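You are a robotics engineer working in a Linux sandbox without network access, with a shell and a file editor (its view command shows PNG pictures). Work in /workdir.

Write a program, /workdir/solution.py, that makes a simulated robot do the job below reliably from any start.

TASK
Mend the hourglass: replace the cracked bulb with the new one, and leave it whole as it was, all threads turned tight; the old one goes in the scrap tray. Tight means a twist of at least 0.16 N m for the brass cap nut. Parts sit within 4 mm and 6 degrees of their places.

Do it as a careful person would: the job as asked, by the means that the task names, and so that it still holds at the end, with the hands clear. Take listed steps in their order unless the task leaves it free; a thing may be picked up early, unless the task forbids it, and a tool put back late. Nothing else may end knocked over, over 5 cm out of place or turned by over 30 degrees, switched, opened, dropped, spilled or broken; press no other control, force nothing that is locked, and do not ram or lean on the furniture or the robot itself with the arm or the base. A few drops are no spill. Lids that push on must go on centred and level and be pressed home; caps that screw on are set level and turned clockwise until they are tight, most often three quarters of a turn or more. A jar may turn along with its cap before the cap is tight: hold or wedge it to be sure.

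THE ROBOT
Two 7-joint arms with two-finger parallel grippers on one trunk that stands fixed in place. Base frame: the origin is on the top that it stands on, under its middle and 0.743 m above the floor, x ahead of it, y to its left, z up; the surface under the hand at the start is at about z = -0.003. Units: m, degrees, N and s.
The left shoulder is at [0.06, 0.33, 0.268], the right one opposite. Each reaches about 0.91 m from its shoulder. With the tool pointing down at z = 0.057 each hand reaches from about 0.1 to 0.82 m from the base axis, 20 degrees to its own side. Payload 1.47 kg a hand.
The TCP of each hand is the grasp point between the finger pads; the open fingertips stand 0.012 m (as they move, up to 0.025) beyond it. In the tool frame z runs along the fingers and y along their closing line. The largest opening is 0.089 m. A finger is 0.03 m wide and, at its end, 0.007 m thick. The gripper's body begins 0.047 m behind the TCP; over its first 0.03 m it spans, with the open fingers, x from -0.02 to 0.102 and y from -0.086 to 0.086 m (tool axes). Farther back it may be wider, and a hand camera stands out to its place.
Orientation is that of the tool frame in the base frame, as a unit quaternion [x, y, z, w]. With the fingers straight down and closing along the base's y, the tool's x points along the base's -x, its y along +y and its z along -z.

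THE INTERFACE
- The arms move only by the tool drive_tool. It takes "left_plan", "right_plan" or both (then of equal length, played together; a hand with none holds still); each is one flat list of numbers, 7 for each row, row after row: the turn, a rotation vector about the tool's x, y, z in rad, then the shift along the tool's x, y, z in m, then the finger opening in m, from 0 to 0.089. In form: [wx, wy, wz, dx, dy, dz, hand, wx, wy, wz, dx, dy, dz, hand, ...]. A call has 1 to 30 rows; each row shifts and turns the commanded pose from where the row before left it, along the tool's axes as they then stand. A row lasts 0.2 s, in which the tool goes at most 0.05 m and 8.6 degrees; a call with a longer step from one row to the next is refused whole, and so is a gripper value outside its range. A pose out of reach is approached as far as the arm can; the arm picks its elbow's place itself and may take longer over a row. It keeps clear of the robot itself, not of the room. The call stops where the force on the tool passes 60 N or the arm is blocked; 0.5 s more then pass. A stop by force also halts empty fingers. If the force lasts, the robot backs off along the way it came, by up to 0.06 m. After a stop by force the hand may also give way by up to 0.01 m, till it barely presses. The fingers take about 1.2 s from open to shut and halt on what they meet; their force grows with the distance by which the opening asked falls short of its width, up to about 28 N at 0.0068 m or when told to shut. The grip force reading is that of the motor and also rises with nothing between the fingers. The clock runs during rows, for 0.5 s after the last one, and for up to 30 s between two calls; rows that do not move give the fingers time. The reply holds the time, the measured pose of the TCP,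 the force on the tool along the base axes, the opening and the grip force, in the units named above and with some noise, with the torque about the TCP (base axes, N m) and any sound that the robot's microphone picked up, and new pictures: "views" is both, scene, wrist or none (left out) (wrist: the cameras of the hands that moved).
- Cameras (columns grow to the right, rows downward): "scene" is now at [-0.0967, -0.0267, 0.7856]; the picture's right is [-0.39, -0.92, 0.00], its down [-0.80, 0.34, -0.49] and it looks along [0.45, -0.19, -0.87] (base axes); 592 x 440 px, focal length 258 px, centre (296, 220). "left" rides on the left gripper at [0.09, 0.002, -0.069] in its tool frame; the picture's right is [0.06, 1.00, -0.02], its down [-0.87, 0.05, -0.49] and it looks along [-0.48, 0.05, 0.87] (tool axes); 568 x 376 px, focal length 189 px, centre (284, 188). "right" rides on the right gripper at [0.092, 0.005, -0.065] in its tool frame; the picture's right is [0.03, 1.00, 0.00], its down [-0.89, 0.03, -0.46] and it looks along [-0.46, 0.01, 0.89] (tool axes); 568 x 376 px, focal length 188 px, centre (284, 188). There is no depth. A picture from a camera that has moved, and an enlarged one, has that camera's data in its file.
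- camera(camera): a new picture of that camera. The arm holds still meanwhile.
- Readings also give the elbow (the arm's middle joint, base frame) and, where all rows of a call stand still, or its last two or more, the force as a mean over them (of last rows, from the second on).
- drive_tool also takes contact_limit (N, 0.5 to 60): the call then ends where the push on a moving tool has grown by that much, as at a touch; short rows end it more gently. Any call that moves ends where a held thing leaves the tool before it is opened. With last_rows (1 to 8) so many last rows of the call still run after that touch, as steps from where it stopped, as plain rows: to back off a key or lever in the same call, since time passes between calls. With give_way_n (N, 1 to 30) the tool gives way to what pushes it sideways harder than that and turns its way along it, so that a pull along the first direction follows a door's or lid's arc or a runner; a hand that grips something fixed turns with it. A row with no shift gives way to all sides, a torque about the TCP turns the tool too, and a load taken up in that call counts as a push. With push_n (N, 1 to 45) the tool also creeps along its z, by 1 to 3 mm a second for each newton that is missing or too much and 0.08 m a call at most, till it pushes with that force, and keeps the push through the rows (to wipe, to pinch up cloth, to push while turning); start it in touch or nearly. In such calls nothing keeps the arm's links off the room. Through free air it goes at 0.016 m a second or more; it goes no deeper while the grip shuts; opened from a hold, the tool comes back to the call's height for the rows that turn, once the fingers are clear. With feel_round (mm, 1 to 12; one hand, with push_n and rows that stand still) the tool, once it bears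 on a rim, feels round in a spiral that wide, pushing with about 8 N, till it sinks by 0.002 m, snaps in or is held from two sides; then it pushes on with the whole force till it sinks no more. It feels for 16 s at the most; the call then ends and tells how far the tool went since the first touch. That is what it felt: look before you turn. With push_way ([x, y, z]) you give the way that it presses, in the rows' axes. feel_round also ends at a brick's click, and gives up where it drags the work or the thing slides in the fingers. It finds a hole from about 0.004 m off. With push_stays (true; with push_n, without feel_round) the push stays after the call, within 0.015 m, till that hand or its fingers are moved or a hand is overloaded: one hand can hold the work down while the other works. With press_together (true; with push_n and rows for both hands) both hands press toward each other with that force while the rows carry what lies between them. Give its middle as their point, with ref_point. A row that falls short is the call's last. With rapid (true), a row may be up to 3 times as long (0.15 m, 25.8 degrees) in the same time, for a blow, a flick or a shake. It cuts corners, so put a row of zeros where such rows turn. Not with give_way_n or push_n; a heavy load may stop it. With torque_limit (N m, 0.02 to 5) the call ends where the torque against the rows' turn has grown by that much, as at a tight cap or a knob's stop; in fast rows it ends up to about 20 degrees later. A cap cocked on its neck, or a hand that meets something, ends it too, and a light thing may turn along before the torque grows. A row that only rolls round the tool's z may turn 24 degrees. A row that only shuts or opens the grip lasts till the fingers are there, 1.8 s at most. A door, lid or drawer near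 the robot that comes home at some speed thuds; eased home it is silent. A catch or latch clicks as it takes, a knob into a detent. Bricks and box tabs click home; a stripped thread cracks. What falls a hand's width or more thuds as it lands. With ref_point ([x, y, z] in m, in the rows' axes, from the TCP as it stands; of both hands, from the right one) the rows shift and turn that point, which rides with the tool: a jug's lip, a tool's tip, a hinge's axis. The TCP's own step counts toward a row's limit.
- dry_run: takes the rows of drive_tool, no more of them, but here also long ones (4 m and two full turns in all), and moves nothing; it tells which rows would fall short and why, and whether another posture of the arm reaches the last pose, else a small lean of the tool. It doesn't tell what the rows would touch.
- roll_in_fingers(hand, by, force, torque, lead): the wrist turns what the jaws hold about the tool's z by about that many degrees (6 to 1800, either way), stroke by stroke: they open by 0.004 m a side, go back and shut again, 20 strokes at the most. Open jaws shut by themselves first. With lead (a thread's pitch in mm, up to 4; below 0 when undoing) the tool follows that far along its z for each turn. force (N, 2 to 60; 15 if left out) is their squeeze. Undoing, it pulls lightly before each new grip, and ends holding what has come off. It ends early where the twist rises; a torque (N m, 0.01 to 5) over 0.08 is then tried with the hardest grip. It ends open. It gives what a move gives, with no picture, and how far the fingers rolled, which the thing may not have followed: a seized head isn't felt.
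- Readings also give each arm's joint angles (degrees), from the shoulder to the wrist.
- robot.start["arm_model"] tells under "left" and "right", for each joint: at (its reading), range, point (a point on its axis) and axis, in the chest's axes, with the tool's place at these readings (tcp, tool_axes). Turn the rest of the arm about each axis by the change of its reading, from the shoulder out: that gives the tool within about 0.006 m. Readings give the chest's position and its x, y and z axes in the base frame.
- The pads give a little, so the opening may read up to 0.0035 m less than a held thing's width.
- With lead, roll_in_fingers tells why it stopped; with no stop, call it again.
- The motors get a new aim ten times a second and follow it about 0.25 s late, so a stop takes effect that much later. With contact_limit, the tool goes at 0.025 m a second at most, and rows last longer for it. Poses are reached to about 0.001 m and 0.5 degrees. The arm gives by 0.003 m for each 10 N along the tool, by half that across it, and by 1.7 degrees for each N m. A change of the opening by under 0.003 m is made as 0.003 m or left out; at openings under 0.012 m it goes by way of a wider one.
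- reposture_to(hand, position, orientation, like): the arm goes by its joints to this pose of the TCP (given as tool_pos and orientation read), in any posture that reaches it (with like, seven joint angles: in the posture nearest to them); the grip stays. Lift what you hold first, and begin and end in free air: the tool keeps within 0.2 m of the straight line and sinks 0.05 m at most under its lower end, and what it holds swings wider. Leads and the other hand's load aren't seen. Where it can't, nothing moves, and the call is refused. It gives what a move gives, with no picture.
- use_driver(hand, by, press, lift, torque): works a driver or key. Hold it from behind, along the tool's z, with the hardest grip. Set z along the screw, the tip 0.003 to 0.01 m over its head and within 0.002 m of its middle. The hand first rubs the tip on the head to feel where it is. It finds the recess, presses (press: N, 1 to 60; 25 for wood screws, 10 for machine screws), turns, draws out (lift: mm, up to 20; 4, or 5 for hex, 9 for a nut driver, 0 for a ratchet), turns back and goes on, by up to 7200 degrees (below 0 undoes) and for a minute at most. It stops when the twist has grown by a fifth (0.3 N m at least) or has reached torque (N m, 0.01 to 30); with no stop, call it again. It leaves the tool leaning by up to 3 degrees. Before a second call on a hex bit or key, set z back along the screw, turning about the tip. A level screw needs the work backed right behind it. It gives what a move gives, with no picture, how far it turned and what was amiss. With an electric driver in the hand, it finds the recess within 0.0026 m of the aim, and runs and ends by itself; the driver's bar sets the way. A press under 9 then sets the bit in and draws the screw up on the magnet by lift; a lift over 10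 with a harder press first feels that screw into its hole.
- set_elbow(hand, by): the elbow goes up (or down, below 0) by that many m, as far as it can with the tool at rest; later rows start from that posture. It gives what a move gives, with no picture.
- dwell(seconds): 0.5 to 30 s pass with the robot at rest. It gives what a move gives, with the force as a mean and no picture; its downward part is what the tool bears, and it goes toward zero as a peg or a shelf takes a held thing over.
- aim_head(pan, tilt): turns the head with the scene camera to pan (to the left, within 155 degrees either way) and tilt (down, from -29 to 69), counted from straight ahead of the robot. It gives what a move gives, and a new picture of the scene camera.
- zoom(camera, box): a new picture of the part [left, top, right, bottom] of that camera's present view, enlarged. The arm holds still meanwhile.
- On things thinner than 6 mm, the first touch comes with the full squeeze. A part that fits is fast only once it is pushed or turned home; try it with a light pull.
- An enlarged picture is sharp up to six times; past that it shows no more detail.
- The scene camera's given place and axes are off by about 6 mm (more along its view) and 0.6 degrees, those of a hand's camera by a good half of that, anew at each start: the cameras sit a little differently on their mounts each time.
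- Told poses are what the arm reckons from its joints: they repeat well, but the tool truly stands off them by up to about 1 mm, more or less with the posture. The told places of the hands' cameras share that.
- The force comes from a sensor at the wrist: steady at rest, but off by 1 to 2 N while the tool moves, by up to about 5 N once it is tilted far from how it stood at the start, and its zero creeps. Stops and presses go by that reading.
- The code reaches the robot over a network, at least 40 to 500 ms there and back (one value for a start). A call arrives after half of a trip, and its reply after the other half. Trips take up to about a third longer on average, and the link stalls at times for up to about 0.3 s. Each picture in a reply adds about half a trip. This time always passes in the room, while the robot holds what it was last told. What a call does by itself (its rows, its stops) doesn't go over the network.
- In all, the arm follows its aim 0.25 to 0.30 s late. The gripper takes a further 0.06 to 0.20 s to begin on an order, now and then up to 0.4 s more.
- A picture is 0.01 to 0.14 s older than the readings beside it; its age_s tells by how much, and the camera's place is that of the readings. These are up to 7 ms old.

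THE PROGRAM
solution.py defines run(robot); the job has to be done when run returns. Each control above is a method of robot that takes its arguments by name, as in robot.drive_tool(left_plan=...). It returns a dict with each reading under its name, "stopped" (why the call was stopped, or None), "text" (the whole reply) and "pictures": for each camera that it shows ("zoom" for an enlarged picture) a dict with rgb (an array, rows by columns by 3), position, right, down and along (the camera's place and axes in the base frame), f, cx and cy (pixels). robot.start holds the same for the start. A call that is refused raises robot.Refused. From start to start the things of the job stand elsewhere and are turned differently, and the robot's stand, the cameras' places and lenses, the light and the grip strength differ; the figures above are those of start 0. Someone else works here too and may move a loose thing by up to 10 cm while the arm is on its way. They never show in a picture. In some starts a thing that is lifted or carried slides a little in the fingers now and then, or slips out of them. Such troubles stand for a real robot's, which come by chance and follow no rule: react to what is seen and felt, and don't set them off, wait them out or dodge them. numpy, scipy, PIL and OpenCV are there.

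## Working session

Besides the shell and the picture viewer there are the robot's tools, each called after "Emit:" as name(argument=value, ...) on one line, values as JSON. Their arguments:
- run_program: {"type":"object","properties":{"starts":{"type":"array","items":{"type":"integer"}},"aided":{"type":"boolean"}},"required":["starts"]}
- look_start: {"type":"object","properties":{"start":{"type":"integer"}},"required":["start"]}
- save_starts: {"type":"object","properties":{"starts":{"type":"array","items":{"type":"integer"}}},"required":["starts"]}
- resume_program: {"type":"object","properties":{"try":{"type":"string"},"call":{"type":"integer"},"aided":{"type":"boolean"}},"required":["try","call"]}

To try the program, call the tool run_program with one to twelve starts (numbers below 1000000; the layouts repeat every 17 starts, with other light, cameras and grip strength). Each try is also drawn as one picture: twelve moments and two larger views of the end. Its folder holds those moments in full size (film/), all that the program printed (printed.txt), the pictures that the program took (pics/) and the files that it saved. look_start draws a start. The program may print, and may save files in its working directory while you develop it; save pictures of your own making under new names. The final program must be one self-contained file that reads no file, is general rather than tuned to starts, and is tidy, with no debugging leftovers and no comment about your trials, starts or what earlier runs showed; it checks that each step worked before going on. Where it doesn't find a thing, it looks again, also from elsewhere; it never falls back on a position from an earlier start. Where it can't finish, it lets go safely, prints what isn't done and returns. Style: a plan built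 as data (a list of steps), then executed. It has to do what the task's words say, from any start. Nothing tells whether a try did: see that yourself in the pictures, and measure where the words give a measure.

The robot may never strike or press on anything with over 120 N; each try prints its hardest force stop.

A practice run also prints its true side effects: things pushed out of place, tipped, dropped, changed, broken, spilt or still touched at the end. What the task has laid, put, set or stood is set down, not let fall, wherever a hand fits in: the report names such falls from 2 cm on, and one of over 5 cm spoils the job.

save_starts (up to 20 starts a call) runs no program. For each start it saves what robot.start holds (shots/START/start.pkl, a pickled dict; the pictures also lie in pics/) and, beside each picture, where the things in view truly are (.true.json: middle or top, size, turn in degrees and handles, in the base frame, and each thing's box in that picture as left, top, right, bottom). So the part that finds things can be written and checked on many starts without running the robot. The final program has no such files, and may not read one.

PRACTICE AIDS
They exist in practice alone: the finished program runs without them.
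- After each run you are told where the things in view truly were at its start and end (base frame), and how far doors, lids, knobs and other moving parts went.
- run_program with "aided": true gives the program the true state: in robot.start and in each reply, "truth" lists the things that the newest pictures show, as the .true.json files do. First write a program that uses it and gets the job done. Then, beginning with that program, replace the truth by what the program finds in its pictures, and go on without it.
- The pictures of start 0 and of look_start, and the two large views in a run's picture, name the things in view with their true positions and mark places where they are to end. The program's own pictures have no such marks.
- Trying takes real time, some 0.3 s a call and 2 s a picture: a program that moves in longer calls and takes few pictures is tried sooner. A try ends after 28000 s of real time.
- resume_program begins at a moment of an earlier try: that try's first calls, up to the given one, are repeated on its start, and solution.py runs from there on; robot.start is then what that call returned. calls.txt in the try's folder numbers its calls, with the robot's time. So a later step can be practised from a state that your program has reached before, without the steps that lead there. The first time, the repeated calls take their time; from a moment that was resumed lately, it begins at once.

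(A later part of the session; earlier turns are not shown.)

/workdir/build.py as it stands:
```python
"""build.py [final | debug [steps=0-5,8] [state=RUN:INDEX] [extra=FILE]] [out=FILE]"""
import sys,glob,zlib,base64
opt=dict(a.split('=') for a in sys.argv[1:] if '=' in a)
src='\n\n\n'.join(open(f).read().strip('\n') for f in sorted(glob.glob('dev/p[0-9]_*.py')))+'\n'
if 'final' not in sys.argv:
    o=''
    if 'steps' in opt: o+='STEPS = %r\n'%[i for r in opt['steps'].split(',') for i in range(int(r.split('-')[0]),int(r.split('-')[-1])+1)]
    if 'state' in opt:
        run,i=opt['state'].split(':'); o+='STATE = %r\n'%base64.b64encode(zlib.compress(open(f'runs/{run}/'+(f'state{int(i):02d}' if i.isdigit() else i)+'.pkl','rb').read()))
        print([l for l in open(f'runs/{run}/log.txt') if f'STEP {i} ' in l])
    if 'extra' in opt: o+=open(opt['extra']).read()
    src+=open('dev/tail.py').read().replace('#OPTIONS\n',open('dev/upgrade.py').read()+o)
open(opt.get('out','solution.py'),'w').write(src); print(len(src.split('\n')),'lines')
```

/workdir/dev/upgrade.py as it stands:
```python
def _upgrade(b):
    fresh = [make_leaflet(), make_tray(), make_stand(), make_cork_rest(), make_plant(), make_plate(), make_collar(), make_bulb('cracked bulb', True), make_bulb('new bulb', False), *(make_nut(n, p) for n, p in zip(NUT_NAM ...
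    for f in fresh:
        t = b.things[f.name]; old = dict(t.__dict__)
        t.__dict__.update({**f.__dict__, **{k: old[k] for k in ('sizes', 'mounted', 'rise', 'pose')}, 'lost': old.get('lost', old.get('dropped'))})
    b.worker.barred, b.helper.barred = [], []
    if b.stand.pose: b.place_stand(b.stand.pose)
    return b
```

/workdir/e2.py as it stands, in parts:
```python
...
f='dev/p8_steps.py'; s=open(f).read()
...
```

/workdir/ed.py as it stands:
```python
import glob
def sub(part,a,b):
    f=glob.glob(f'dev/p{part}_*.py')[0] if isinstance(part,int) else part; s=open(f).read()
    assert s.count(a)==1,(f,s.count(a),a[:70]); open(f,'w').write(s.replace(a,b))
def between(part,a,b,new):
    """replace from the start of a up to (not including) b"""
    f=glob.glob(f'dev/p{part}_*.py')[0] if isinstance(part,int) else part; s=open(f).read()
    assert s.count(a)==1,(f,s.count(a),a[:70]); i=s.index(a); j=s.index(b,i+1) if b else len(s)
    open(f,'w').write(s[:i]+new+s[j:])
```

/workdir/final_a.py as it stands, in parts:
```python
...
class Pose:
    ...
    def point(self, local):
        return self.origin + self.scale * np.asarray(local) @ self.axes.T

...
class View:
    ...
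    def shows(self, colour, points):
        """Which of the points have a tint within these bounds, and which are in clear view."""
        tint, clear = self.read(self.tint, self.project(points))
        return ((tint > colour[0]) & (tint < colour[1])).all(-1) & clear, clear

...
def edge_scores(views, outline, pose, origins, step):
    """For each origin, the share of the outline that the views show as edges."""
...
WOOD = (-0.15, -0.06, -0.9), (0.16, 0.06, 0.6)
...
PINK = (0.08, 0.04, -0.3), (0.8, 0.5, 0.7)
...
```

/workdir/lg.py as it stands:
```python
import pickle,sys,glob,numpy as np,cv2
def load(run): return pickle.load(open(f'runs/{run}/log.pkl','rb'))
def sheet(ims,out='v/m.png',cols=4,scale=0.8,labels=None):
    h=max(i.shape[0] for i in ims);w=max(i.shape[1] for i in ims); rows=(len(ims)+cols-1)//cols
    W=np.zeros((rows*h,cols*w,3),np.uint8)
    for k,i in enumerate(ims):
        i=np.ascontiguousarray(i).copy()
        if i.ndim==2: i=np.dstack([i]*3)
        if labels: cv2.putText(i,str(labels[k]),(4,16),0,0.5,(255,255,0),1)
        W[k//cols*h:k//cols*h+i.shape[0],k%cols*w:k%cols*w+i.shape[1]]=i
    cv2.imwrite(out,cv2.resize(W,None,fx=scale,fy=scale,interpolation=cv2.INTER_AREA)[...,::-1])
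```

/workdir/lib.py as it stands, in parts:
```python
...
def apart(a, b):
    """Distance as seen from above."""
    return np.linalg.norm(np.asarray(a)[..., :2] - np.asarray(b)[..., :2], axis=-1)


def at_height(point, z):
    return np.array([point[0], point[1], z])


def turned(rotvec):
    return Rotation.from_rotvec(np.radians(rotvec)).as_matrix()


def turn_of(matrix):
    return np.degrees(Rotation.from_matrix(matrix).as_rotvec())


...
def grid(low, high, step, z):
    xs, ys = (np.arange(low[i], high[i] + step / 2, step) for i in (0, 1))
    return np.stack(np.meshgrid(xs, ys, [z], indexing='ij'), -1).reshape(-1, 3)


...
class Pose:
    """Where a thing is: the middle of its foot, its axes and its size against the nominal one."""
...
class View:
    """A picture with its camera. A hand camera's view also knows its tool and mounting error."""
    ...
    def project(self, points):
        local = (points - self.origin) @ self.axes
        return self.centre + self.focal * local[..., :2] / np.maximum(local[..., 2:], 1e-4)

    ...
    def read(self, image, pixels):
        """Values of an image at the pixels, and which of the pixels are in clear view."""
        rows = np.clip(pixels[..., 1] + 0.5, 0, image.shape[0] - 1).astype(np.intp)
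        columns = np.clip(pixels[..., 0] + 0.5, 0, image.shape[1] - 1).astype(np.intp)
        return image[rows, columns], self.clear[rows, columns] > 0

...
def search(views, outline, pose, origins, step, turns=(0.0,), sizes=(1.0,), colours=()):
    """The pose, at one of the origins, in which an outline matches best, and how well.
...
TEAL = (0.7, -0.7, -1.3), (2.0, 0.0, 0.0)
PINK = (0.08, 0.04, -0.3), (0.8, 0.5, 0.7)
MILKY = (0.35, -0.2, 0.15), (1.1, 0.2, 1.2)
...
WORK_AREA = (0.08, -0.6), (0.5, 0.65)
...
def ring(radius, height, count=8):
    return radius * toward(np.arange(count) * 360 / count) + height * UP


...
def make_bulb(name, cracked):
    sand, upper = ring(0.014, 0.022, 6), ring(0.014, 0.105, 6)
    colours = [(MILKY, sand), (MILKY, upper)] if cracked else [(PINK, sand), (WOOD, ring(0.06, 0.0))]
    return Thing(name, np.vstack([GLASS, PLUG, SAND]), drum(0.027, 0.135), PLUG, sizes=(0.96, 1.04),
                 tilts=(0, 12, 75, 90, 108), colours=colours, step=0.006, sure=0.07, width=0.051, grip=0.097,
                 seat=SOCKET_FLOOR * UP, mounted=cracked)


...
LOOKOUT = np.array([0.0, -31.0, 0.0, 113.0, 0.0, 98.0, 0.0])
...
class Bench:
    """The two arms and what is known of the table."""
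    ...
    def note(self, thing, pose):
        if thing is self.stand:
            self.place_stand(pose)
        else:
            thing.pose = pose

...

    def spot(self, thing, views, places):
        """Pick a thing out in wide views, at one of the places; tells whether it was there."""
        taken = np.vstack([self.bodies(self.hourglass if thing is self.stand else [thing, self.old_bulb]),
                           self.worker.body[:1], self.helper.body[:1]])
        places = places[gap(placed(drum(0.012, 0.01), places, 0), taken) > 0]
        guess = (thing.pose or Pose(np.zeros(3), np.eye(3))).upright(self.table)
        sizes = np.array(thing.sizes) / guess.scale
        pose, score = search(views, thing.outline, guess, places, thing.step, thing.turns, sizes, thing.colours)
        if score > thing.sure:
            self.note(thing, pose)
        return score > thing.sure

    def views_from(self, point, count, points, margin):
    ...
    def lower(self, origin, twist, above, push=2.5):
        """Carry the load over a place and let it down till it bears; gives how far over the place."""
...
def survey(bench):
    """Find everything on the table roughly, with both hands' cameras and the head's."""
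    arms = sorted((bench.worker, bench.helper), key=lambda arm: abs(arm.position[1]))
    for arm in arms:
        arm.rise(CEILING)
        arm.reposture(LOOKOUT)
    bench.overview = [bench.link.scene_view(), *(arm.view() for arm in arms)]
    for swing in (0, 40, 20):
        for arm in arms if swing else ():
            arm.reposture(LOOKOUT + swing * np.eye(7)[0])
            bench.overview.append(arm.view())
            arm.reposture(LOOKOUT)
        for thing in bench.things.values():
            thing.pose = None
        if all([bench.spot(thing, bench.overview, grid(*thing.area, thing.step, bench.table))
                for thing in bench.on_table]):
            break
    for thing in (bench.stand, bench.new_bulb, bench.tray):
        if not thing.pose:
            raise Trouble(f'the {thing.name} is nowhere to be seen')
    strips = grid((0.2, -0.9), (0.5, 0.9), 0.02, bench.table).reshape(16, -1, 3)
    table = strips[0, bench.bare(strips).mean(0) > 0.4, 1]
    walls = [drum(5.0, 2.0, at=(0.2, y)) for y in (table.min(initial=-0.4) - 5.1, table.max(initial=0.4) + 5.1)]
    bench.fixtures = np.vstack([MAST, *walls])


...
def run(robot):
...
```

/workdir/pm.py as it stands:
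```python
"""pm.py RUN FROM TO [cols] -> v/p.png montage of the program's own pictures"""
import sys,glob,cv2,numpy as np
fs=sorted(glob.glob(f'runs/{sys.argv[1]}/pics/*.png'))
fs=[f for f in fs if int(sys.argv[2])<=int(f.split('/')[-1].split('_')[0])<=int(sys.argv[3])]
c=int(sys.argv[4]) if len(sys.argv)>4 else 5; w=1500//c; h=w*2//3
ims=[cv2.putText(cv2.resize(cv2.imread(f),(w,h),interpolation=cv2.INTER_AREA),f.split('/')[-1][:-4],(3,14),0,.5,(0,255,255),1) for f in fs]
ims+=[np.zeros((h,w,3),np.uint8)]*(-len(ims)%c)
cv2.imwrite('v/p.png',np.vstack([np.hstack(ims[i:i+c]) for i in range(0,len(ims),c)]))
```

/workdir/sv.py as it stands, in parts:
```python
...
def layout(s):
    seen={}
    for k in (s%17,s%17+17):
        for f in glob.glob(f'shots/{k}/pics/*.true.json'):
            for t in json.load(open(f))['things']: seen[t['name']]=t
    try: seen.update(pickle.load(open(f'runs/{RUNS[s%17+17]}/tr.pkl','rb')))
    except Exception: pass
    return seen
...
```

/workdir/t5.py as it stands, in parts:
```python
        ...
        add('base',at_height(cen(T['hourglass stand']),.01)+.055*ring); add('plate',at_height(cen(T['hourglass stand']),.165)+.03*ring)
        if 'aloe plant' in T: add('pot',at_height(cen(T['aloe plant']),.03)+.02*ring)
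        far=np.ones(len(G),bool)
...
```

View /workdir/v/p1.png

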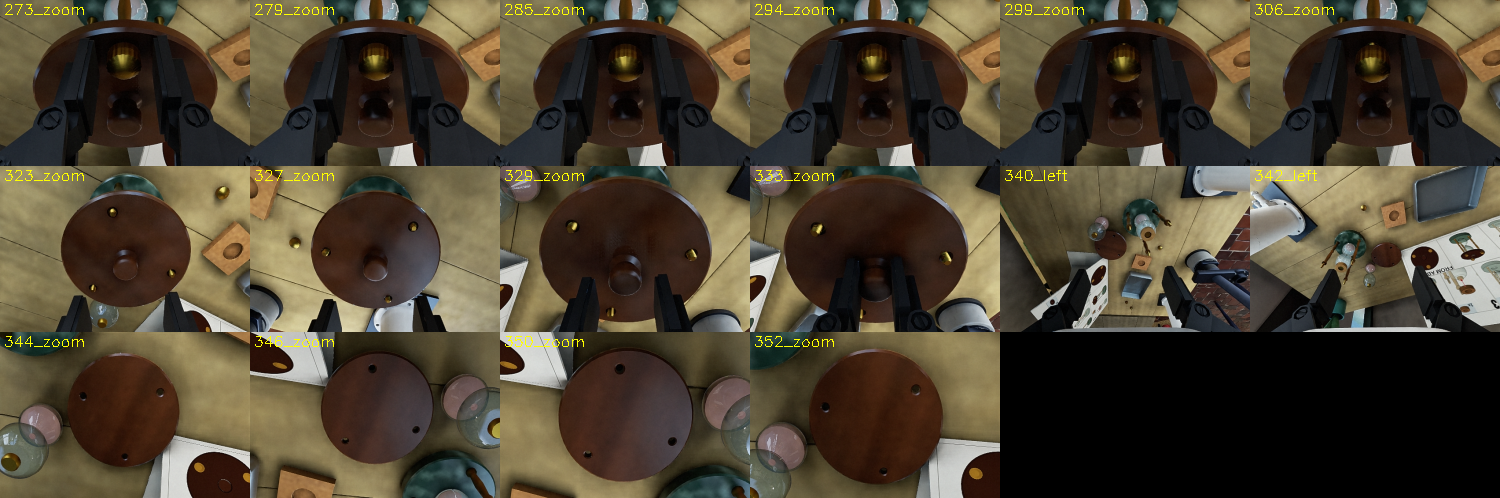

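View /workdir/v/p.png

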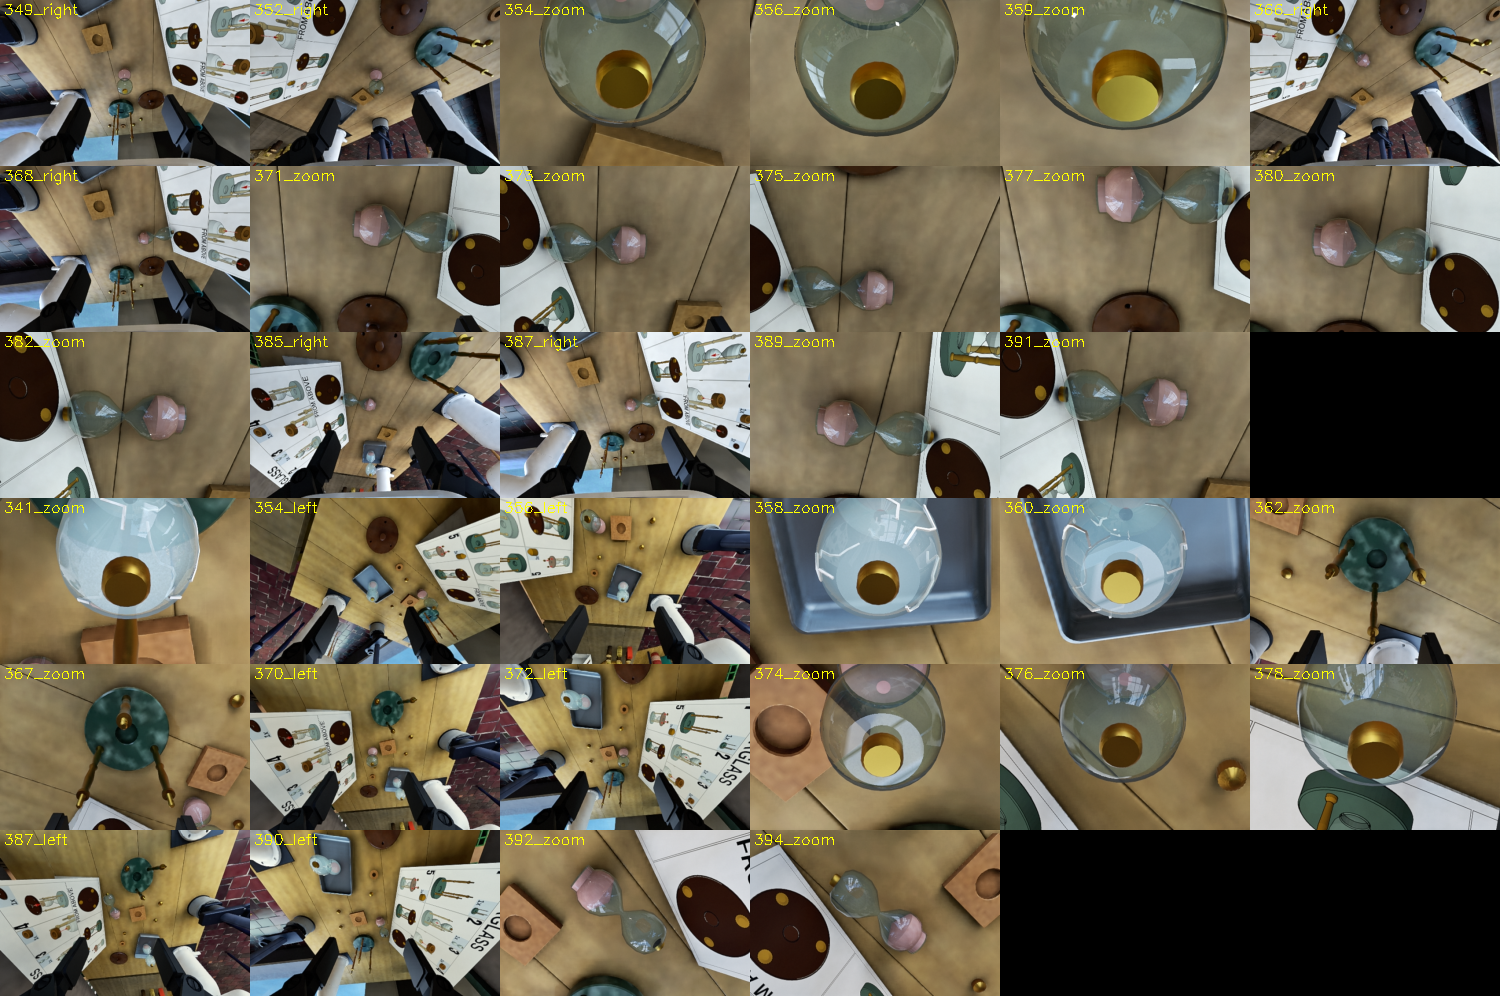

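```bash
cd /workdir; python pm.py 038_start151 6 22 3; cat mock.py | head -60; ls shots | wc -l; cat fp.py
```

```text
import sys,pickle,time,numpy as np,lib
from lib import *
from lg import load
import glob,json
RUNS={int(r.split('start')[1]):r[5:] for r in sorted(glob.glob('runs/01[01]_start*'))}
class Robot:
    class Refused(Exception): pass
    def __init__(s,n):
        s.start=pickle.load(open(f'shots/{n}/start.pkl','rb')); s.r=dict(s.start); s.L=load(RUNS[n]); s.t=0; s.calls=0; s.pics=0
        s.ch={k:Chain(s.r['arm_model'][k],s.r['chest position']) for k in('left','right')}
    def rep(s,**k): s.calls+=1; return {**s.r,'stopped':None,'text':'',**k}
    def pic(s,side):
        tag='s0scene' if side=='scene' else 's1' if s.r[side+'_joint angles'][0]>10 else 's0'; s.pics+=1
        c=[c for c in s.L if c['tag']==tag and (side=='scene' or c['side']==side)][0]
        return c
    def camera(s,camera): return s.rep(pictures={camera:s.pic(camera) if s.calls>1 else s.start['pictures'][camera]})
    def aim_head(s,**k): return s.rep(pictures={'scene':s.pic('scene')})
    def zoom(s,camera,box):
        assert 0<=box[0]<box[2]<=568 and 0<=box[1]<box[3]<=376,box
        return s.rep(pictures={'zoom':s.pic(camera)})
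    def dry_run(s,**k): return s.rep()
    def put(s,side,p,q):
        s.r[side+'_tool_pos']=p.origin; s.r[side+'_orientation']=Rotation.from_matrix(p.axes).as_quat(); s.r[side+'_joint angles']=q
    def reposture_to(s,hand,position,like,orientation):
        s.put(hand,s.ch[hand].forward(np.array(like))[0],like); s.t+=3.5; return s.rep()
    def drive_tool(s,**k):
        side='left' if 'left_plan' in k else 'right'; rows=np.reshape(k[side+'_plan'],(-1,7)); assert 0<len(rows)<=30
        p=Pose(np.array(s.r[side+'_tool_pos']),Rotation.from_quat(s.r[side+'_orientation']).as_matrix()); q=np.array(s.r[side+'_joint angles'])
        for r in rows:
            w=np.degrees(r[:3]); assert np.linalg.norm(r[3:6])<=.05 and 0<=r[6]<=.089,r
            assert np.linalg.norm(w)<8.6 or (abs(w[2])<24 and np.abs(w[:2]).max()<1e-3 and np.abs(r[3:5]).max()<1e-5),(w,r)
            p=p.carrying(Pose(r[3:6],turned(w)))
        if p.tilt>179:
            a=B.worker if B.worker.side==side else B.helper; sg=s.ch[side].spindles[0,2]; q=np.array([sg*a.azimuth(p.origin),0,0,120,0,60,-sg*a.twist_for(p.origin,p.yaw)])
        q2=s.ch[side].solve(p,q)
        if q2 is None: print('   no IK',p.origin.round(3)); q2=q
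        s.put(side,p,q2); s.t+=.8+.2*len(rows)
        if rows[-1,6]>0: s.r[side+'_width']=s.o=rows[-1,6]
        else: s.r[side+'_width']=s.o-.014
        s.r[side+'_force']=[0,0,k.get('push_n',0)]
        if 'torque_limit' in k and CUR[0].rise<=0: return s.rep(stopped='torque')
        return s.rep()
creep0=Arm.creep
def creep(self,h,limit,step):
    f=sys._getframe(1).f_code.co_name; g=sys._getframe(2).f_code.co_name
    if f=='touch': creep0(self,h+.0186,limit,step); return True
    if f=='lower' and limit!=3: creep0(self,h+.012,limit,step); return True
    if f=='is_threaded' and (g=='start_nut' or CUR[0].rise<THREAD): return True
    return creep0(self,h,limit,step)
Arm.creep=creep; search0,fit0=lib.search,lib.fit
for n in map(int,sys.argv[1:]):
    R=Robot(n); B=Bench(R); lib.search,lib.fit=search0,fit0; out=[]
    for i,st in enumerate(PLAN):
        CUR=[B.things[st.thing]] if st.thing else []; t0=time.time()
        try: st.action(B,*CUR)
        except Trouble as e: print('   TROUBLE',st,e); break
        if i==0:
            import sv; T=sv.layout(n); h=T['hourglass stand']; out.append('views %d walls %s'%(len(B.overview),(B.fixtures[2:,1]+[5,-5]).round(2))+' err '+str([int(1e3*apart(B.things[k].pose.origin,sv.cen(T[m]))) if m in T and B.things[k].pose else None for k,m in (('stand','hourglass stand'),('new bulb','new bulb'),('scrap tray','scrap'),('cork rest','cork rest'))])+' %.0fs'%(time.time()-t0))
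            B.place_stand(Pose(np.array([*h['centre'][:2],-.003]),turned((h['yaw']+90)*UP),h['size'][0]/.136))
            lib.search=lambda v,o,p,*a,**k:(p,.9); lib.fit=lambda v,o,p,**k:(p,.9)
37
"""fits.pkl helpers"""
import pickle,cv2,numpy as np
import lib
from lib import *
def fits(run):
    out=[]
    with open(f'runs/{run}/fits.pkl','rb') as f:
        while True:
            try: out.append(pickle.load(f))
            except EOFError: return out
def views(d):
    return [View({**v,'rgb':cv2.imdecode(np.frombuffer(v['jpg'],np.uint8),1)[...,::-1].copy()},None if v['p'] is None else Pose(v['p'],v['R']),v['w'],v['err']) for v in d['views']]
def drawn(v,outline=None,pose=None,text=''):
    im=v.rgb[...,::-1].copy()
    if outline is not None:
        px,_,sh=trace(v,outline,pose)
        for p in px[sh]:
            if np.abs(p).max()<5000: cv2.circle(im,tuple(np.round(p).astype(int).tolist()),1,(255,0,255),-1)
    cv2.putText(im,text,(4,16),0,.55,(0,0,0),3); cv2.putText(im,text,(4,16),0,.55,(255,255,255),1)
    return im
def sheet(ims,out,cols=4,w=400):
    ims=[cv2.resize(i,(w,int(w*376/568)),interpolation=cv2.INTER_AREA) for i in ims]
    ims+=[ims[0]*0]*(-len(ims)%cols)
    cv2.imwrite(out,np.vstack([np.hstack(ims[i:i+cols]) for i in range(0,len(ims),cols)]))
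if __name__=='__main__':
    import sys
    run,a,b=sys.argv[1],int(sys.argv[2]),int(sys.argv[3]); raw='raw' in sys.argv; ims=[]
    for d in fits(run):
        if a<=d['n']<=b: ims+=[drawn(v,None if raw else d['outline'],Pose(*d['pose']),f"{d['n']} {d['tag']}") for v in views(d)]
    o=dict(x.split('=') for x in sys.argv if '=' in x)
    sheet(ims,'v/f.png',int(o.get('cols',4)),int(o.get('w',400))); print(len(ims))
class _U(pickle.Unpickler):
    def persistent_load(s,k): return None if k=='robot' else getattr(lib,k)
def state(run,i):
    def _vset(v,d): v.__dict__.update(d); v.rgb=cv2.imdecode(v.rgb,1); v.tone=np.log(v.rgb.astype(np.float32)+25); v.tensors={}
    View.__setstate__=_vset
    return _upgrade(_U(open(f'runs/{run}/'+(i if isinstance(i,str) else f'state{i:02d}')+'.pkl','rb')).load()[1])
exec(open('dev/upgrade.py').read())
np.set_printoptions(suppress=True,precision=3,linewidth=200)
```

View /workdir/v/p.png

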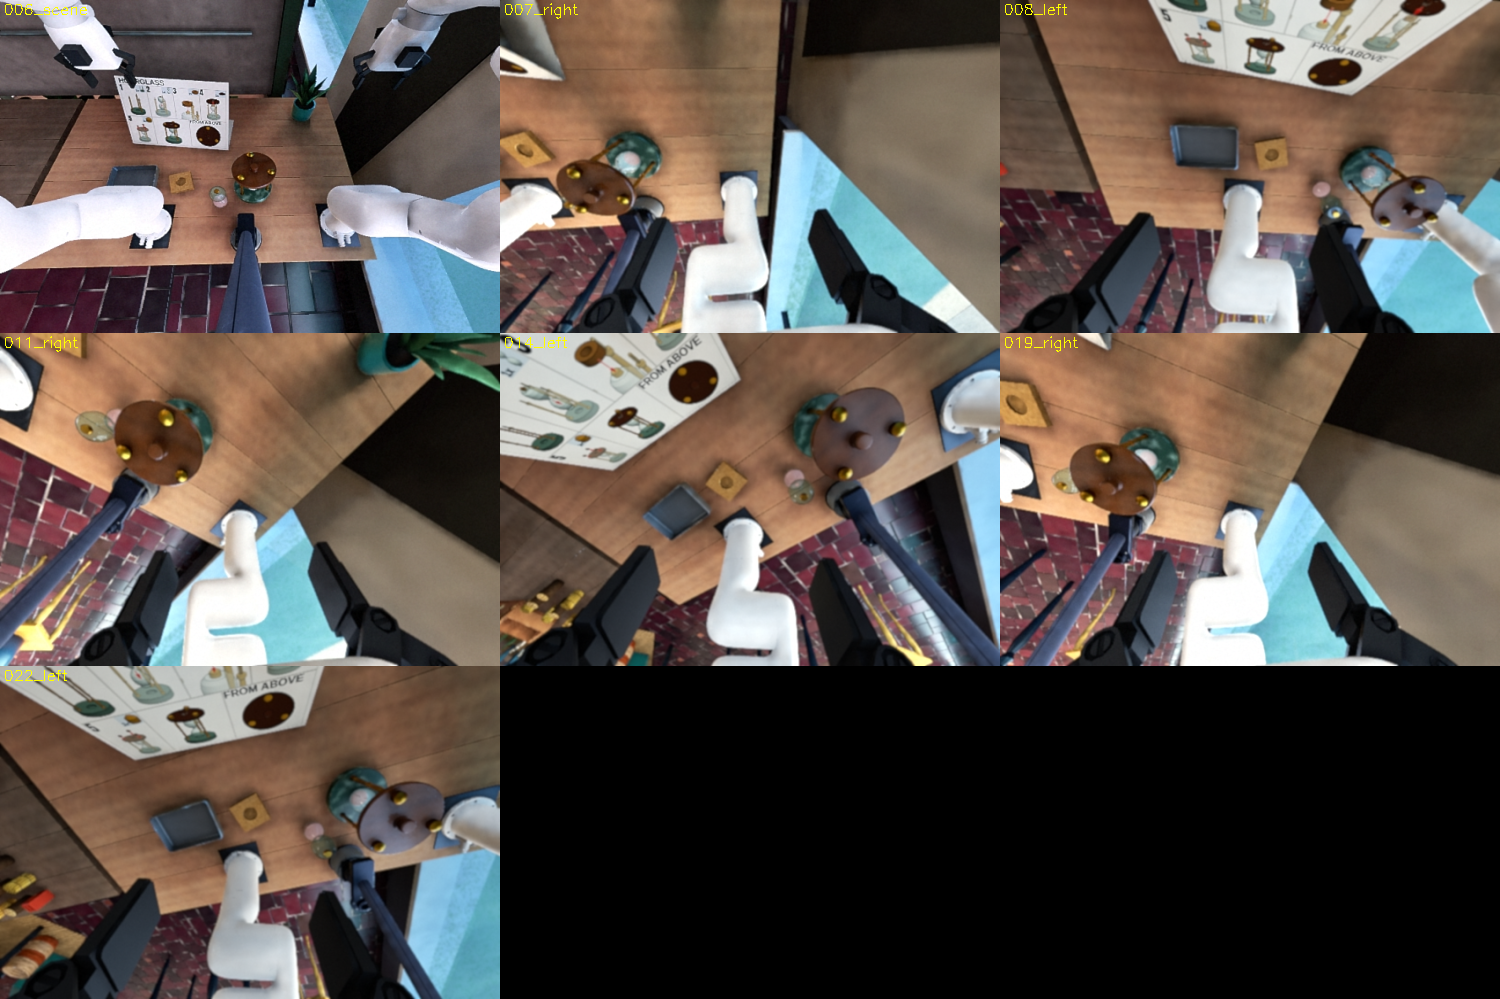

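```bash
cd /workdir && cat runs/038_start151/pics/008_left.json | head -c 700; echo; cat > pv.py <<'E'
"""views from a run's own pics"""
import glob,json,cv2,numpy as np
from lib import *
def pview(f,w=.088):
    j=json.load(open(f[:-4]+'.json')); p=dict(rgb=cv2.imread(f)[...,::-1].copy())
    j={k.lower():v for k,v in j.items()}
    p.update({k:j[k] for k in('position','right','down','along','f','cx','cy')})
    if 'scene' in f: return View(p)
    C=np.column_stack([p['right'],p['down'],p['along']]); M=turned(turn_of(np.column_stack([[.0,1,0],[-.88,0,-.475],[-.475,0,.88]])))
    R=C@M.T
    return View(p,Pose(np.array(p['position'])-R@[.091,.003,-.067],R),w)
def pviews(run,a,b,w=.088): return [pview(f,w) for f in sorted(glob.glob(f'runs/{run}/pics/*.png')) if a<=int(f.split('/')[-1].split('_')[0])<=b]
E
grep -h -m1 "spot new bulb" runs/0{26,29,30,33}_*/log.txt | awk '{print $6}' | sort -n | tr '\n' ' '; echo;  grep -h -m1 "spot stand" runs/0{26,29,30,33}_*/log.txt | awk '{print $5}' | sort -n | tr '\n' ' '; echo; grep -h -m1 "spot scrap" runs/0{26,29,30,33}_*/log.txt | awk '{print $6}' | sort -n | tr '\n' ' '; echo; grep -h -m1 "spot cork" runs/0{26,29,30,33}_*/log.txt | awk '{print $6}' | sort -n | tr '\n' ' '; cat sv.py | head -30
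```

```text
{"position": [0.4456, 0.3251, 0.4906], "right": [0.0751, -0.9971, -0.0102], "down": [-0.8868, -0.0715, 0.4566], "along": [-0.4561, -0.0252, -0.8896], "f": 204.7, "cx": 284.0, "cy": 188.0, "age_s": 0.047}
0.08 0.08 0.10 0.12 0.12 0.12 0.12 0.13 0.13 0.15 0.15 0.15 0.16 0.16 0.16 0.16 0.17 0.17 0.17 0.17 0.18 0.18 0.20 0.20 0.20 0.21 0.22 0.22 0.22 0.23 0.23 0.23 0.23 0.24 0.24 0.24 0.25 0.25 0.25 0.26 0.26 0.27 0.27 0.28 0.29 0.30 0.34 0.35 
0.10 0.13 0.15 0.15 0.15 0.16 0.16 0.16 0.16 0.16 0.16 0.17 0.17 0.18 0.18 0.18 0.18 0.19 0.20 0.20 0.20 0.20 0.21 0.21 0.21 0.21 0.21 0.22 0.22 0.22 0.22 0.22 0.22 0.23 0.23 0.23 0.23 0.23 0.23 0.24 0.24 0.24 0.25 0.26 0.27 0.29 0.30 0.31 
0.45 0.47 0.51 0.51 0.52 0.53 0.55 0.55 0.56 0.58 0.58 0.58 0.58 0.59 0.59 0.59 0.60 0.61 0.62 0.62 0.62 0.62 0.63 0.63 0.63 0.64 0.64 0.64 0.65 0.65 0.65 0.65 0.65 0.66 0.67 0.67 0.67 0.68 0.69 0.69 0.70 0.70 0.71 0.71 0.72 0.73 0.74 0.78 
0.12 0.12 0.13 0.16 0.17 0.21 0.21 0.21 0.23 0.25 0.26 0.29 0.30 0.31 0.31 0.32 0.33 0.33 0.35 0.38 0.38 0.40 0.40 0.40 0.42 0.42 0.42 0.43 0.43 0.43 0.44 0.44 0.44 0.44 0.44 0.46 0.46 0.48 0.49 0.50 0.51 0.52 0.52 0.53 0.56 0.56 0.62 0.65 from vis import *
import json
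RUNS={int(r.split('start')[1]):r[5:] for r in sorted(glob.glob('runs/01[01]_start*'))}
def layout(s):
    seen={}
    for k in (s%17,s%17+17):
        for f in glob.glob(f'shots/{k}/pics/*.true.json'):
            for t in json.load(open(f))['things']: seen[t['name']]=t
    try: seen.update(pickle.load(open(f'runs/{RUNS[s%17+17]}/tr.pkl','rb')))
    except Exception: pass
    return seen
def cen(t): return np.array(t.get('centre',t.get('top')))
```

```bash
cd /workdir && nproc && python build.py final out=lib.py && cat > s3.py <<'E'
import os; os.environ['OMP_NUM_THREADS']='1'
import sys,sv
from pv import *
from multiprocessing import Pool
cv2.setNumThreads(1)
runs=sorted({r.split('start')[1]:r[5:] for r in sorted(glob.glob('runs/0[1-9]*_start*')) if os.path.exists(r+'/pics/006_scene.png') and r[5:8]>='014'}.values())
def one(run):
    n=int(run.split('start')[1]); T=sv.layout(n)
    if 'new bulb' not in T: return None
    V=pviews(run,6,8); b=make_bulb('b',False); p=at_height(sv.cen(T['new bulb']),-.003)
    o=[]
    for v in V:
        t,c=v.read(v.tint,v.project(p+ring(.008,.022,6)))
        o.append(np.median(t,0) if c.all() else np.full(3,np.nan))
    G=grid(*WORK_AREA,b.step,-.003); G=G[(apart(G,sv.cen(T['hourglass stand']))>.08)&(apart(G,[.06,.33])>.08)&(apart(G,[.06,-.33])>.08)]; near=apart(G,p)<.03
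    s=[search(V,b.outline,Pose(np.zeros(3),np.eye(3)),g,b.step,(0,),b.sizes,b.colours)[1] for g in (G[near],G[~near])]
    return run,s,np.array(o)
if __name__=='__main__':
    np.set_printoptions(precision=2,suppress=True,linewidth=200)
    R=[r for r in Pool(4).map(one,runs) if r]; print(len(R),'false max',sorted(round(r[1][1],3) for r in R)[-8:])
    for r in sorted(R,key=lambda r:r[1][0])[:10]: print(r[0],np.round(r[1],3),*r[2])
    t=np.vstack([r[2] for r in R]); t=t[~np.isnan(t[:,0])&(t[:,2]>-.2)&(t[:,2]<.8)]; print(np.percentile(t,[1,3,10,50,90,97,99],axis=0))
E
time python s3.py
```

```text
2
2082 lines
7 false max [np.float64(0.034), np.float64(0.038), np.float64(0.045), np.float64(0.06), np.float64(0.081), np.float64(0.088), np.float64(0.091)]
038_start151 [0.06 0.03] [0.42 0.05 0.55] [-0.16  0.03 -0.7 ] [0.29 0.08 0.4 ]
023_start49 [0.09 0.09] [0.43 0.2  0.25] [ 0.05  0.29 -0.67] [0.32 0.31 0.33]
030_start134 [0.12 0.09] [0.57 0.12 0.35] [-0.12  0.17 -0.82] [0.38 0.22 0.3 ]
038_start156 [0.17 0.08] [0.42 0.17 0.32] [0.26 0.2  0.13] [-0.4   0.2  -0.85]
023_start37 [0.19 0.04] [0.31 0.13 0.49] [0.19 0.15 0.27] [-0.18  0.18 -0.59]
033_start147 [0.21 0.04] [0.41 0.18 0.35] [0.4  0.21 0.37] [0.26 0.19 0.13]
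026_start102 [0.23 0.06] [0.14 0.09 0.26] [0.06 0.09 0.12] [0.2  0.09 0.38]
[[0.07 0.05 0.12]
 [0.09 0.07 0.12]
 [0.17 0.09 0.13]
 [0.32 0.16 0.33]
 [0.43 0.21 0.44]
 [0.5  0.27 0.53]
 [0.55 0.29 0.54]]
real	0m2.876s
user	0m4.206s
sys	0m0.564s
```

```bash
cd /workdir && cat >> pv.py <<'E'
def overview(run,count=3):
    fs=[f for f in sorted(glob.glob(f'runs/{run}/pics/0[0-2]?_*.png')) if '/000_' not in f]
    i=next((i for i,f in enumerate(fs) if 'scene' in f),None)
    return [] if i is None else [pview(f) for f in fs[i:i+count]]
E
sed -i "s#os.path.exists(r+'/pics/006_scene.png')#glob.glob(r+'/pics/00[1-9]_scene.png')#; s#pviews(run,6,8)#overview(run)#; s#Pool(4)#Pool(2)#" s3.py && time python s3.py
```

```text
97 false max [np.float64(0.098), np.float64(0.098), np.float64(0.109), np.float64(0.11), np.float64(0.114), np.float64(0.117), np.float64(0.121), np.float64(0.138)]
038_start151 [0.06 0.03] [0.42 0.05 0.55] [-0.16  0.03 -0.7 ] [0.29 0.08 0.4 ]
033_start142 [0.07 0.05] [0.57 0.32 0.52] [nan nan nan] [0.6  0.22 0.32]
029_start117 [0.08 0.04] [0.51 0.03 0.38] [-0.18  0.09 -0.82] [0.25 0.11 0.25]
023_start49 [0.09 0.09] [0.43 0.2  0.25] [ 0.05  0.29 -0.67] [0.32 0.31 0.33]
030_start133 [0.1  0.05] [0.37 0.26 0.29] [0.43 0.27 0.23] [0.59 0.22 0.12]
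022_start6 [0.11 0.04] [ 0.2   0.06 -0.03] [nan nan nan] [0.3  0.05 0.03]
026_start108 [0.12 0.05] [0.48 0.26 0.23] [0.52 0.3  0.26] [0.61 0.18 0.02]
033_start149 [0.12 0.06] [0.58 0.19 0.69] [0.3  0.28 0.41] [-0.35 -0.04 -0.12]
030_start134 [0.12 0.09] [0.57 0.12 0.35] [-0.12  0.17 -0.82] [0.38 0.22 0.3 ]
030_start139 [0.12 0.07] [0.38 0.13 0.5 ] [0.21 0.16 0.14] [-0.42  0.07 -0.81]
[[-0.15 -0.02 -0.15]
 [ 0.1   0.04 -0.12]
 [ 0.18  0.09  0.01]
 [ 0.33  0.19  0.29]
 [ 0.52  0.29  0.53]
 [ 0.6   0.33  0.59]
 [ 0.66  0.36  0.66]]
real	0m42.026s
user	1m10.627s
sys	0m6.115s
```

```bash
cd /workdir && cat > s4.py <<'E'
import os; os.environ['OMP_NUM_THREADS']='1'
import sys,sv
from pv import *
from s3 import runs
from multiprocessing import Pool
cv2.setNumThreads(1)
s14,s10=ring(.014,.022,6),ring(.01,.022,6); W=(WOOD,ring(.06,0.0)); W2=(((-.2,-.08,-1),(.2,.08,.6)),ring(.05,0.0,12))
VAR={'now':[(PINK,s14),W],
 'a':[(((.1,.0,-.3),(.85,.5,.85)),s14),W],
 'b':[(((.1,.02,-.15),(.8,.5,.8)),s14),W],
 'c':[(((.1,.02,-.15),(.8,.5,.8)),s14),W2],
 'd':[(((.1,.02,-.15),(.8,.5,.8)),s14),(((.1,.02,-.15),(.8,.5,.8)),ring(.007,.022,4)),W2],
 'e':[(((.1,.0,-.15),(.8,.5,.8)),s14),(((.1,.0,-.15),(.8,.5,.8)),ring(.007,.022,4)),W2]}
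def one(run):
    n=int(run.split('start')[1]); T=sv.layout(n)
    if 'new bulb' not in T: return None
    V=overview(run); b=make_bulb('b',False); p=at_height(sv.cen(T['new bulb']),-.003)
    G=grid(*WORK_AREA,b.step,-.003); G=G[(apart(G,sv.cen(T['hourglass stand']))>.08)&(apart(G,sv.cen(T['scrap']))>.1)&(apart(G,[.06,.33])>.08)&(apart(G,[.06,-.33])>.08)]; near=apart(G,p)<.03
    return run,np.array([[search(V,b.outline,Pose(np.zeros(3),np.eye(3)),g,b.step,(0,),b.sizes,c)[1] for g in (G[near],G[~near])] for c in VAR.values()])
if __name__=='__main__':
    np.set_printoptions(precision=2,suppress=True,linewidth=200)
    R=[r for r in Pool(2).map(one,runs) if r]; A=np.array([r[1] for r in R])
    for i,k in enumerate(VAR): print(k,'true',np.sort(A[:,i,0])[:5],'false',np.sort(A[:,i,1])[[48,-10,-3,-1]],'ratio',np.sort(A[:,i,0]/(A[:,i,1]+1e-4))[:6])
E
time python s4.py
```

```text
now true [0.06 0.08 0.08 0.09 0.1 ] false [0.06 0.1  0.12 0.14] ratio [1.03 1.35 1.38 1.49 1.55 1.6 ]
a true [0.06 0.08 0.09 0.1  0.11] false [0.09 0.13 0.14 0.16] ratio [0.81 0.87 1.03 1.16 1.27 1.35]
b true [0.06 0.07 0.09 0.1  0.11] false [0.07 0.11 0.12 0.14] ratio [0.89 1.03 1.04 1.27 1.35 1.43]
c true [0.07 0.09 0.11 0.11 0.12] false [0.08 0.11 0.12 0.13] ratio [0.74 1.04 1.05 1.22 1.24 1.41]
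d true [0.04 0.06 0.07 0.08 0.08] false [0.07 0.11 0.12 0.13] ratio [0.57 0.93 0.94 1.1  1.1  1.12]
e true [0.04 0.06 0.07 0.08 0.08] false [0.09 0.13 0.14 0.16] ratio [0.5  0.75 0.78 0.87 0.88 0.89]
real	4m54.611s
user	8m13.805s
sys	0m46.959s
```

```bash
cd /workdir && cat > s5.py <<'E'
import os; os.environ['OMP_NUM_THREADS']='1'
import sys,sv,pickle
from pv import *
from s3 import runs
from multiprocessing import Pool
cv2.setNumThreads(1)
def one(run):
    n=int(run.split('start')[1]); T=sv.layout(n)
    if 'new bulb' not in T: return None
    V=overview(run); b=make_bulb('b',False); p=at_height(sv.cen(T['new bulb']),-.003)
    G=grid(*WORK_AREA,b.step,-.003); G=G[(apart(G,sv.cen(T['hourglass stand']))>.08)&(apart(G,sv.cen(T['scrap']))>.1)&(apart(G,[.06,.33])>.08)&(apart(G,[.06,-.33])>.08)]; near=apart(G,p)<.03
    o=[];S=[]
    for g in (G[near],G[~near]):
        q,s=search(V,b.outline,Pose(np.zeros(3),np.eye(3)),g,b.step,(0,),b.sizes,b.colours); S.append(s)
        o.append('%.2f %s pink%s wood%s edge%s'%(s,q.origin[:2].round(2),*[''.join('%d'%v.shows(c,q.point(x))[0].sum() if v.shows(c,q.point(x))[1].any() else '-' for v in V) for c,x in b.colours],[int(100*edge_scores([v],b.outline,q,q.origin[None],b.step)[0]) for v in V]))
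    return S[0]/(S[1]+1e-4),run,o
if __name__=='__main__':
    R=sorted(r for r in Pool(2).map(one,runs) if r)
    for r in R[:14]: print(r[1][9:],' | '.join(r[2]))
E
time python s5.py
```

```text
49 0.09 [0.15 0.1 ] pink606 wood707 edge[25, 17, 26] | 0.09 [0.43 0.1 ] pink645 wood554 edge[14, 28, 14]
134 0.12 [0.15 0.1 ] pink606 wood617 edge[47, 14, 31] | 0.09 [0.43 0.1 ] pink645 wood554 edge[20, 24, 11]
100 0.13 [0.14 0.1 ] pink606 wood707 edge[43, 18, 39] | 0.10 [0.42 0.1 ] pink656 wood554 edge[19, 21, 11]
142 0.08 [0.32 0.28] pink6-6 wood203 edge[42, 3, 16] | 0.05 [ 0.11 -0.19] pink064 wood864 edge[8, 11, 14]
103 0.18 [ 0.38 -0.03] pink666 wood454 edge[39, 30, 27] | 0.11 [ 0.44 -0.22] pink6-4 wood536 edge[19, 4, 17]
8 0.14 [0.11 0.13] pink436 wood748 edge[17, 17, 37] | 0.08 [0.46 0.17] pink662 wood544 edge[14, 25, 15]
52 0.18 [ 0.37 -0.04] pink656 wood546 edge[28, 24, 38] | 0.11 [ 0.45 -0.22] pink646 wood545 edge[15, 7, 21]
151 0.06 [0.15 0.08] pink206 wood427 edge[14, 15, 42] | 0.03 [ 0.14 -0.15] pink006 wood881 edge[9, 13, 20]
139 0.12 [0.24 0.08] pink633 wood773 edge[49, 16, 12] | 0.07 [0.22 0.09] pink315 wood774 edge[22, 14, 16]
66 0.13 [0.15 0.1 ] pink606 wood617 edge[44, 15, 39] | 0.07 [0.17 0.11] pink503 wood827 edge[21, 22, 23]
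144 0.17 [0.1  0.12] pink606 wood848 edge[46, 21, 21] | 0.09 [0.46 0.16] pink646 wood554 edge[16, 31, 12]
133 0.10 [0.33 0.28] pink646 wood514 edge[23, 27, 32] | 0.05 [0.31 0.26] pink266 wood504 edge[17, 19, 19]
119 0.20 [ 0.33 -0.19] pink646 wood766 edge[36, 25, 19] | 0.10 [ 0.34 -0.21] pink562 wood776 edge[16, 10, 20]
156 0.17 [0.23 0.07] pink663 wood674 edge[44, 20, 19] | 0.08 [0.49 0.05] pink455 wood444 edge[14, 14, 27]
real	0m40.682s
user	1m9.941s
sys	0m6.072s
```

```bash
cd /workdir && for f in runs/0{26,29,30,33}_*/log.txt; do awk '/STEP 1 /{exit} /spot plant/{printf "%s/", $5} END{printf " "}' $f; done; echo; python - <<'E'
from ed import *
sub(4,"PINK = (0.08, 0.04, -0.3), (0.8, 0.5, 0.7)","PINK = (0.08, 0.03, -0.3), (0.8, 0.5, 0.78)")
sub(6,'''    def spot(self, thing, views, places):
        """Pick a thing out in wide views, at one of the places; tells whether it was there."""''','''    def spot(self, thing, views, places, strictness=1.0):
        """Pick a thing out in wide views, at one of the places; tells whether it was there."""''')
sub(6,'''        if score > thing.sure:
            self.note(thing, pose)
        return score > thing.sure
''','''        found = score > strictness * thing.sure
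        if found:
            self.note(thing, pose)
        return found
''')
sub(8,"    for swing in (0, 40, 20):\n","    for swing, strictness in ((0, 1.3), (40, 1.0), (20, 0.5)):\n")
sub(8,"grid(*thing.area, thing.step, bench.table))\n","grid(*thing.area, thing.step, bench.table), strictness)\n")
E
python build.py final out=lib.py; cat > s6.py <<'E'
import os; os.environ['OMP_NUM_THREADS']='1'
import sys,sv,pickle,lib
from pv import *
from s3 import runs
from multiprocessing import Pool
cv2.setNumThreads(1)
class R:
    start=pickle.load(open('shots/17/start.pkl','rb')); Refused=KeyError
    def camera(s,camera): return s.start
s0=lib.search
def one(run):
    n=int(run.split('start')[1]); T=sv.layout(n)
    B=Bench(R()); 
    for k in('left','right'): B.link.readings[k+'_joint angles']=LOOKOUT
    calls=[l.split()[-1] for l in open(f'runs/{run}/calls.txt')][:30]; i=calls.index('aim_head')+3; k=3
    while calls[i:i+6]==['reposture_to','camera','reposture_to']*2: k+=2;i+=6
    out=[]
    for c in range(3,k+1,2):
        V=overview(run,c); S=[]
        def se(*a): r=s0(*a); S.append(r[1]); return r
        lib.search=se
        for t in B.things.values(): t.pose=None
        for t in B.on_table: B.spot(t,V,grid(*t.area,t.step,B.table),.0)
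        E=[int(1e3*apart(t.pose.origin,sv.cen(T[m]))) if m in T and t.pose else -1 for t,m in zip(B.on_table,('leaflet','scrap','hourglass stand','new bulb','cork rest','aloe plant'))]
        out.append((np.array(S)/[t.sure for t in B.on_table],E))
    return run,out
if __name__=='__main__':
    for run,out in Pool(2).map(one,runs):
        if out[0][0].min()<1.3 or max(out[0][1][1:])>30 or out[0][1][0]>50: print(run[9:],' | '.join(' '.join('%.1f/%d'%x for x in zip(*o)) for o in out))
E
time python s6.py
```

```text
0.16/ 0.37/ 0.20/ 0.23/ 0.19/ 0.20/ 0.16/ 0.09/ 0.22/ 0.26/ 0.38/ 0.19/ 0.11/ 0.18/ 0.16/ 0.08/ 0.31/ 0.13/ 0.36/ 0.22/ 0.27/ 0.14/ 0.17/ 0.21/ 0.17/ 0.21/ 0.18/ 0.10/ 0.19/ 0.33/0.22/ 0.17/ 0.32/ 0.19/ 0.18/ 0.18/ 0.17/ 0.21/ 0.17/ 0.12/ 0.26/ 0.18/ 0.18/0.19/ 0.28/ 0.21/ 0.14/ 0.18/ 0.18/ 0.38/ 
2083 lines
10 3.7/11 2.3/7 4.5/7 2.9/4 3.6/2 1.3/-1
6 1.9/31 1.7/32 3.0/6 1.6/12 2.3/1 4.0/-1
7 2.7/11 2.4/10 3.4/2 3.5/6 1.3/5 4.1/21
35 3.5/6 2.9/13 3.5/4 2.7/7 3.6/11 3.7/33
54 3.7/8 2.4/3 3.0/5 2.4/4 4.9/7 1.8/44
58 3.1/2 2.0/4 4.2/5 4.4/1 1.6/5 2.7/31
59 3.5/9 2.1/12 3.2/7 2.4/11 3.0/3 3.2/34
66 3.0/13 2.6/11 3.5/5 1.9/1 1.4/376 1.3/9
104 1.9/9 2.6/6 3.4/3 3.3/3 2.6/5 3.1/31
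108 1.2/7 2.3/9 2.7/11 1.7/11 1.9/7 3.6/-1
109 3.0/11 2.2/8 2.7/5 3.9/1 1.3/2 4.3/21
133 1.6/10 1.9/9 3.0/4 1.5/4 1.0/-1 5.4/-1 | 1.5/23 1.7/9 2.8/4 1.2/4 1.2/-1 3.7/-1
142 1.2/43 2.2/20 2.5/6 1.1/12 1.1/340 3.0/-1
143 1.7/17 2.1/18 3.4/2 2.8/12 1.0/4 3.0/23 | 1.7/17 2.0/18 2.1/2 2.3/12 1.5/8 3.2/23
151 3.6/15 2.4/11 2.8/6 0.8/14 4.0/4 1.2/7 | 3.4/4 2.2/11 2.7/6 1.0/11 4.3/5 1.4/41 | 3.4/4 2.2/11 3.0/6 1.0/11 4.6/5 0.7/41
real	5m47.890s
user	10m17.760s
sys	0m4.851s
```

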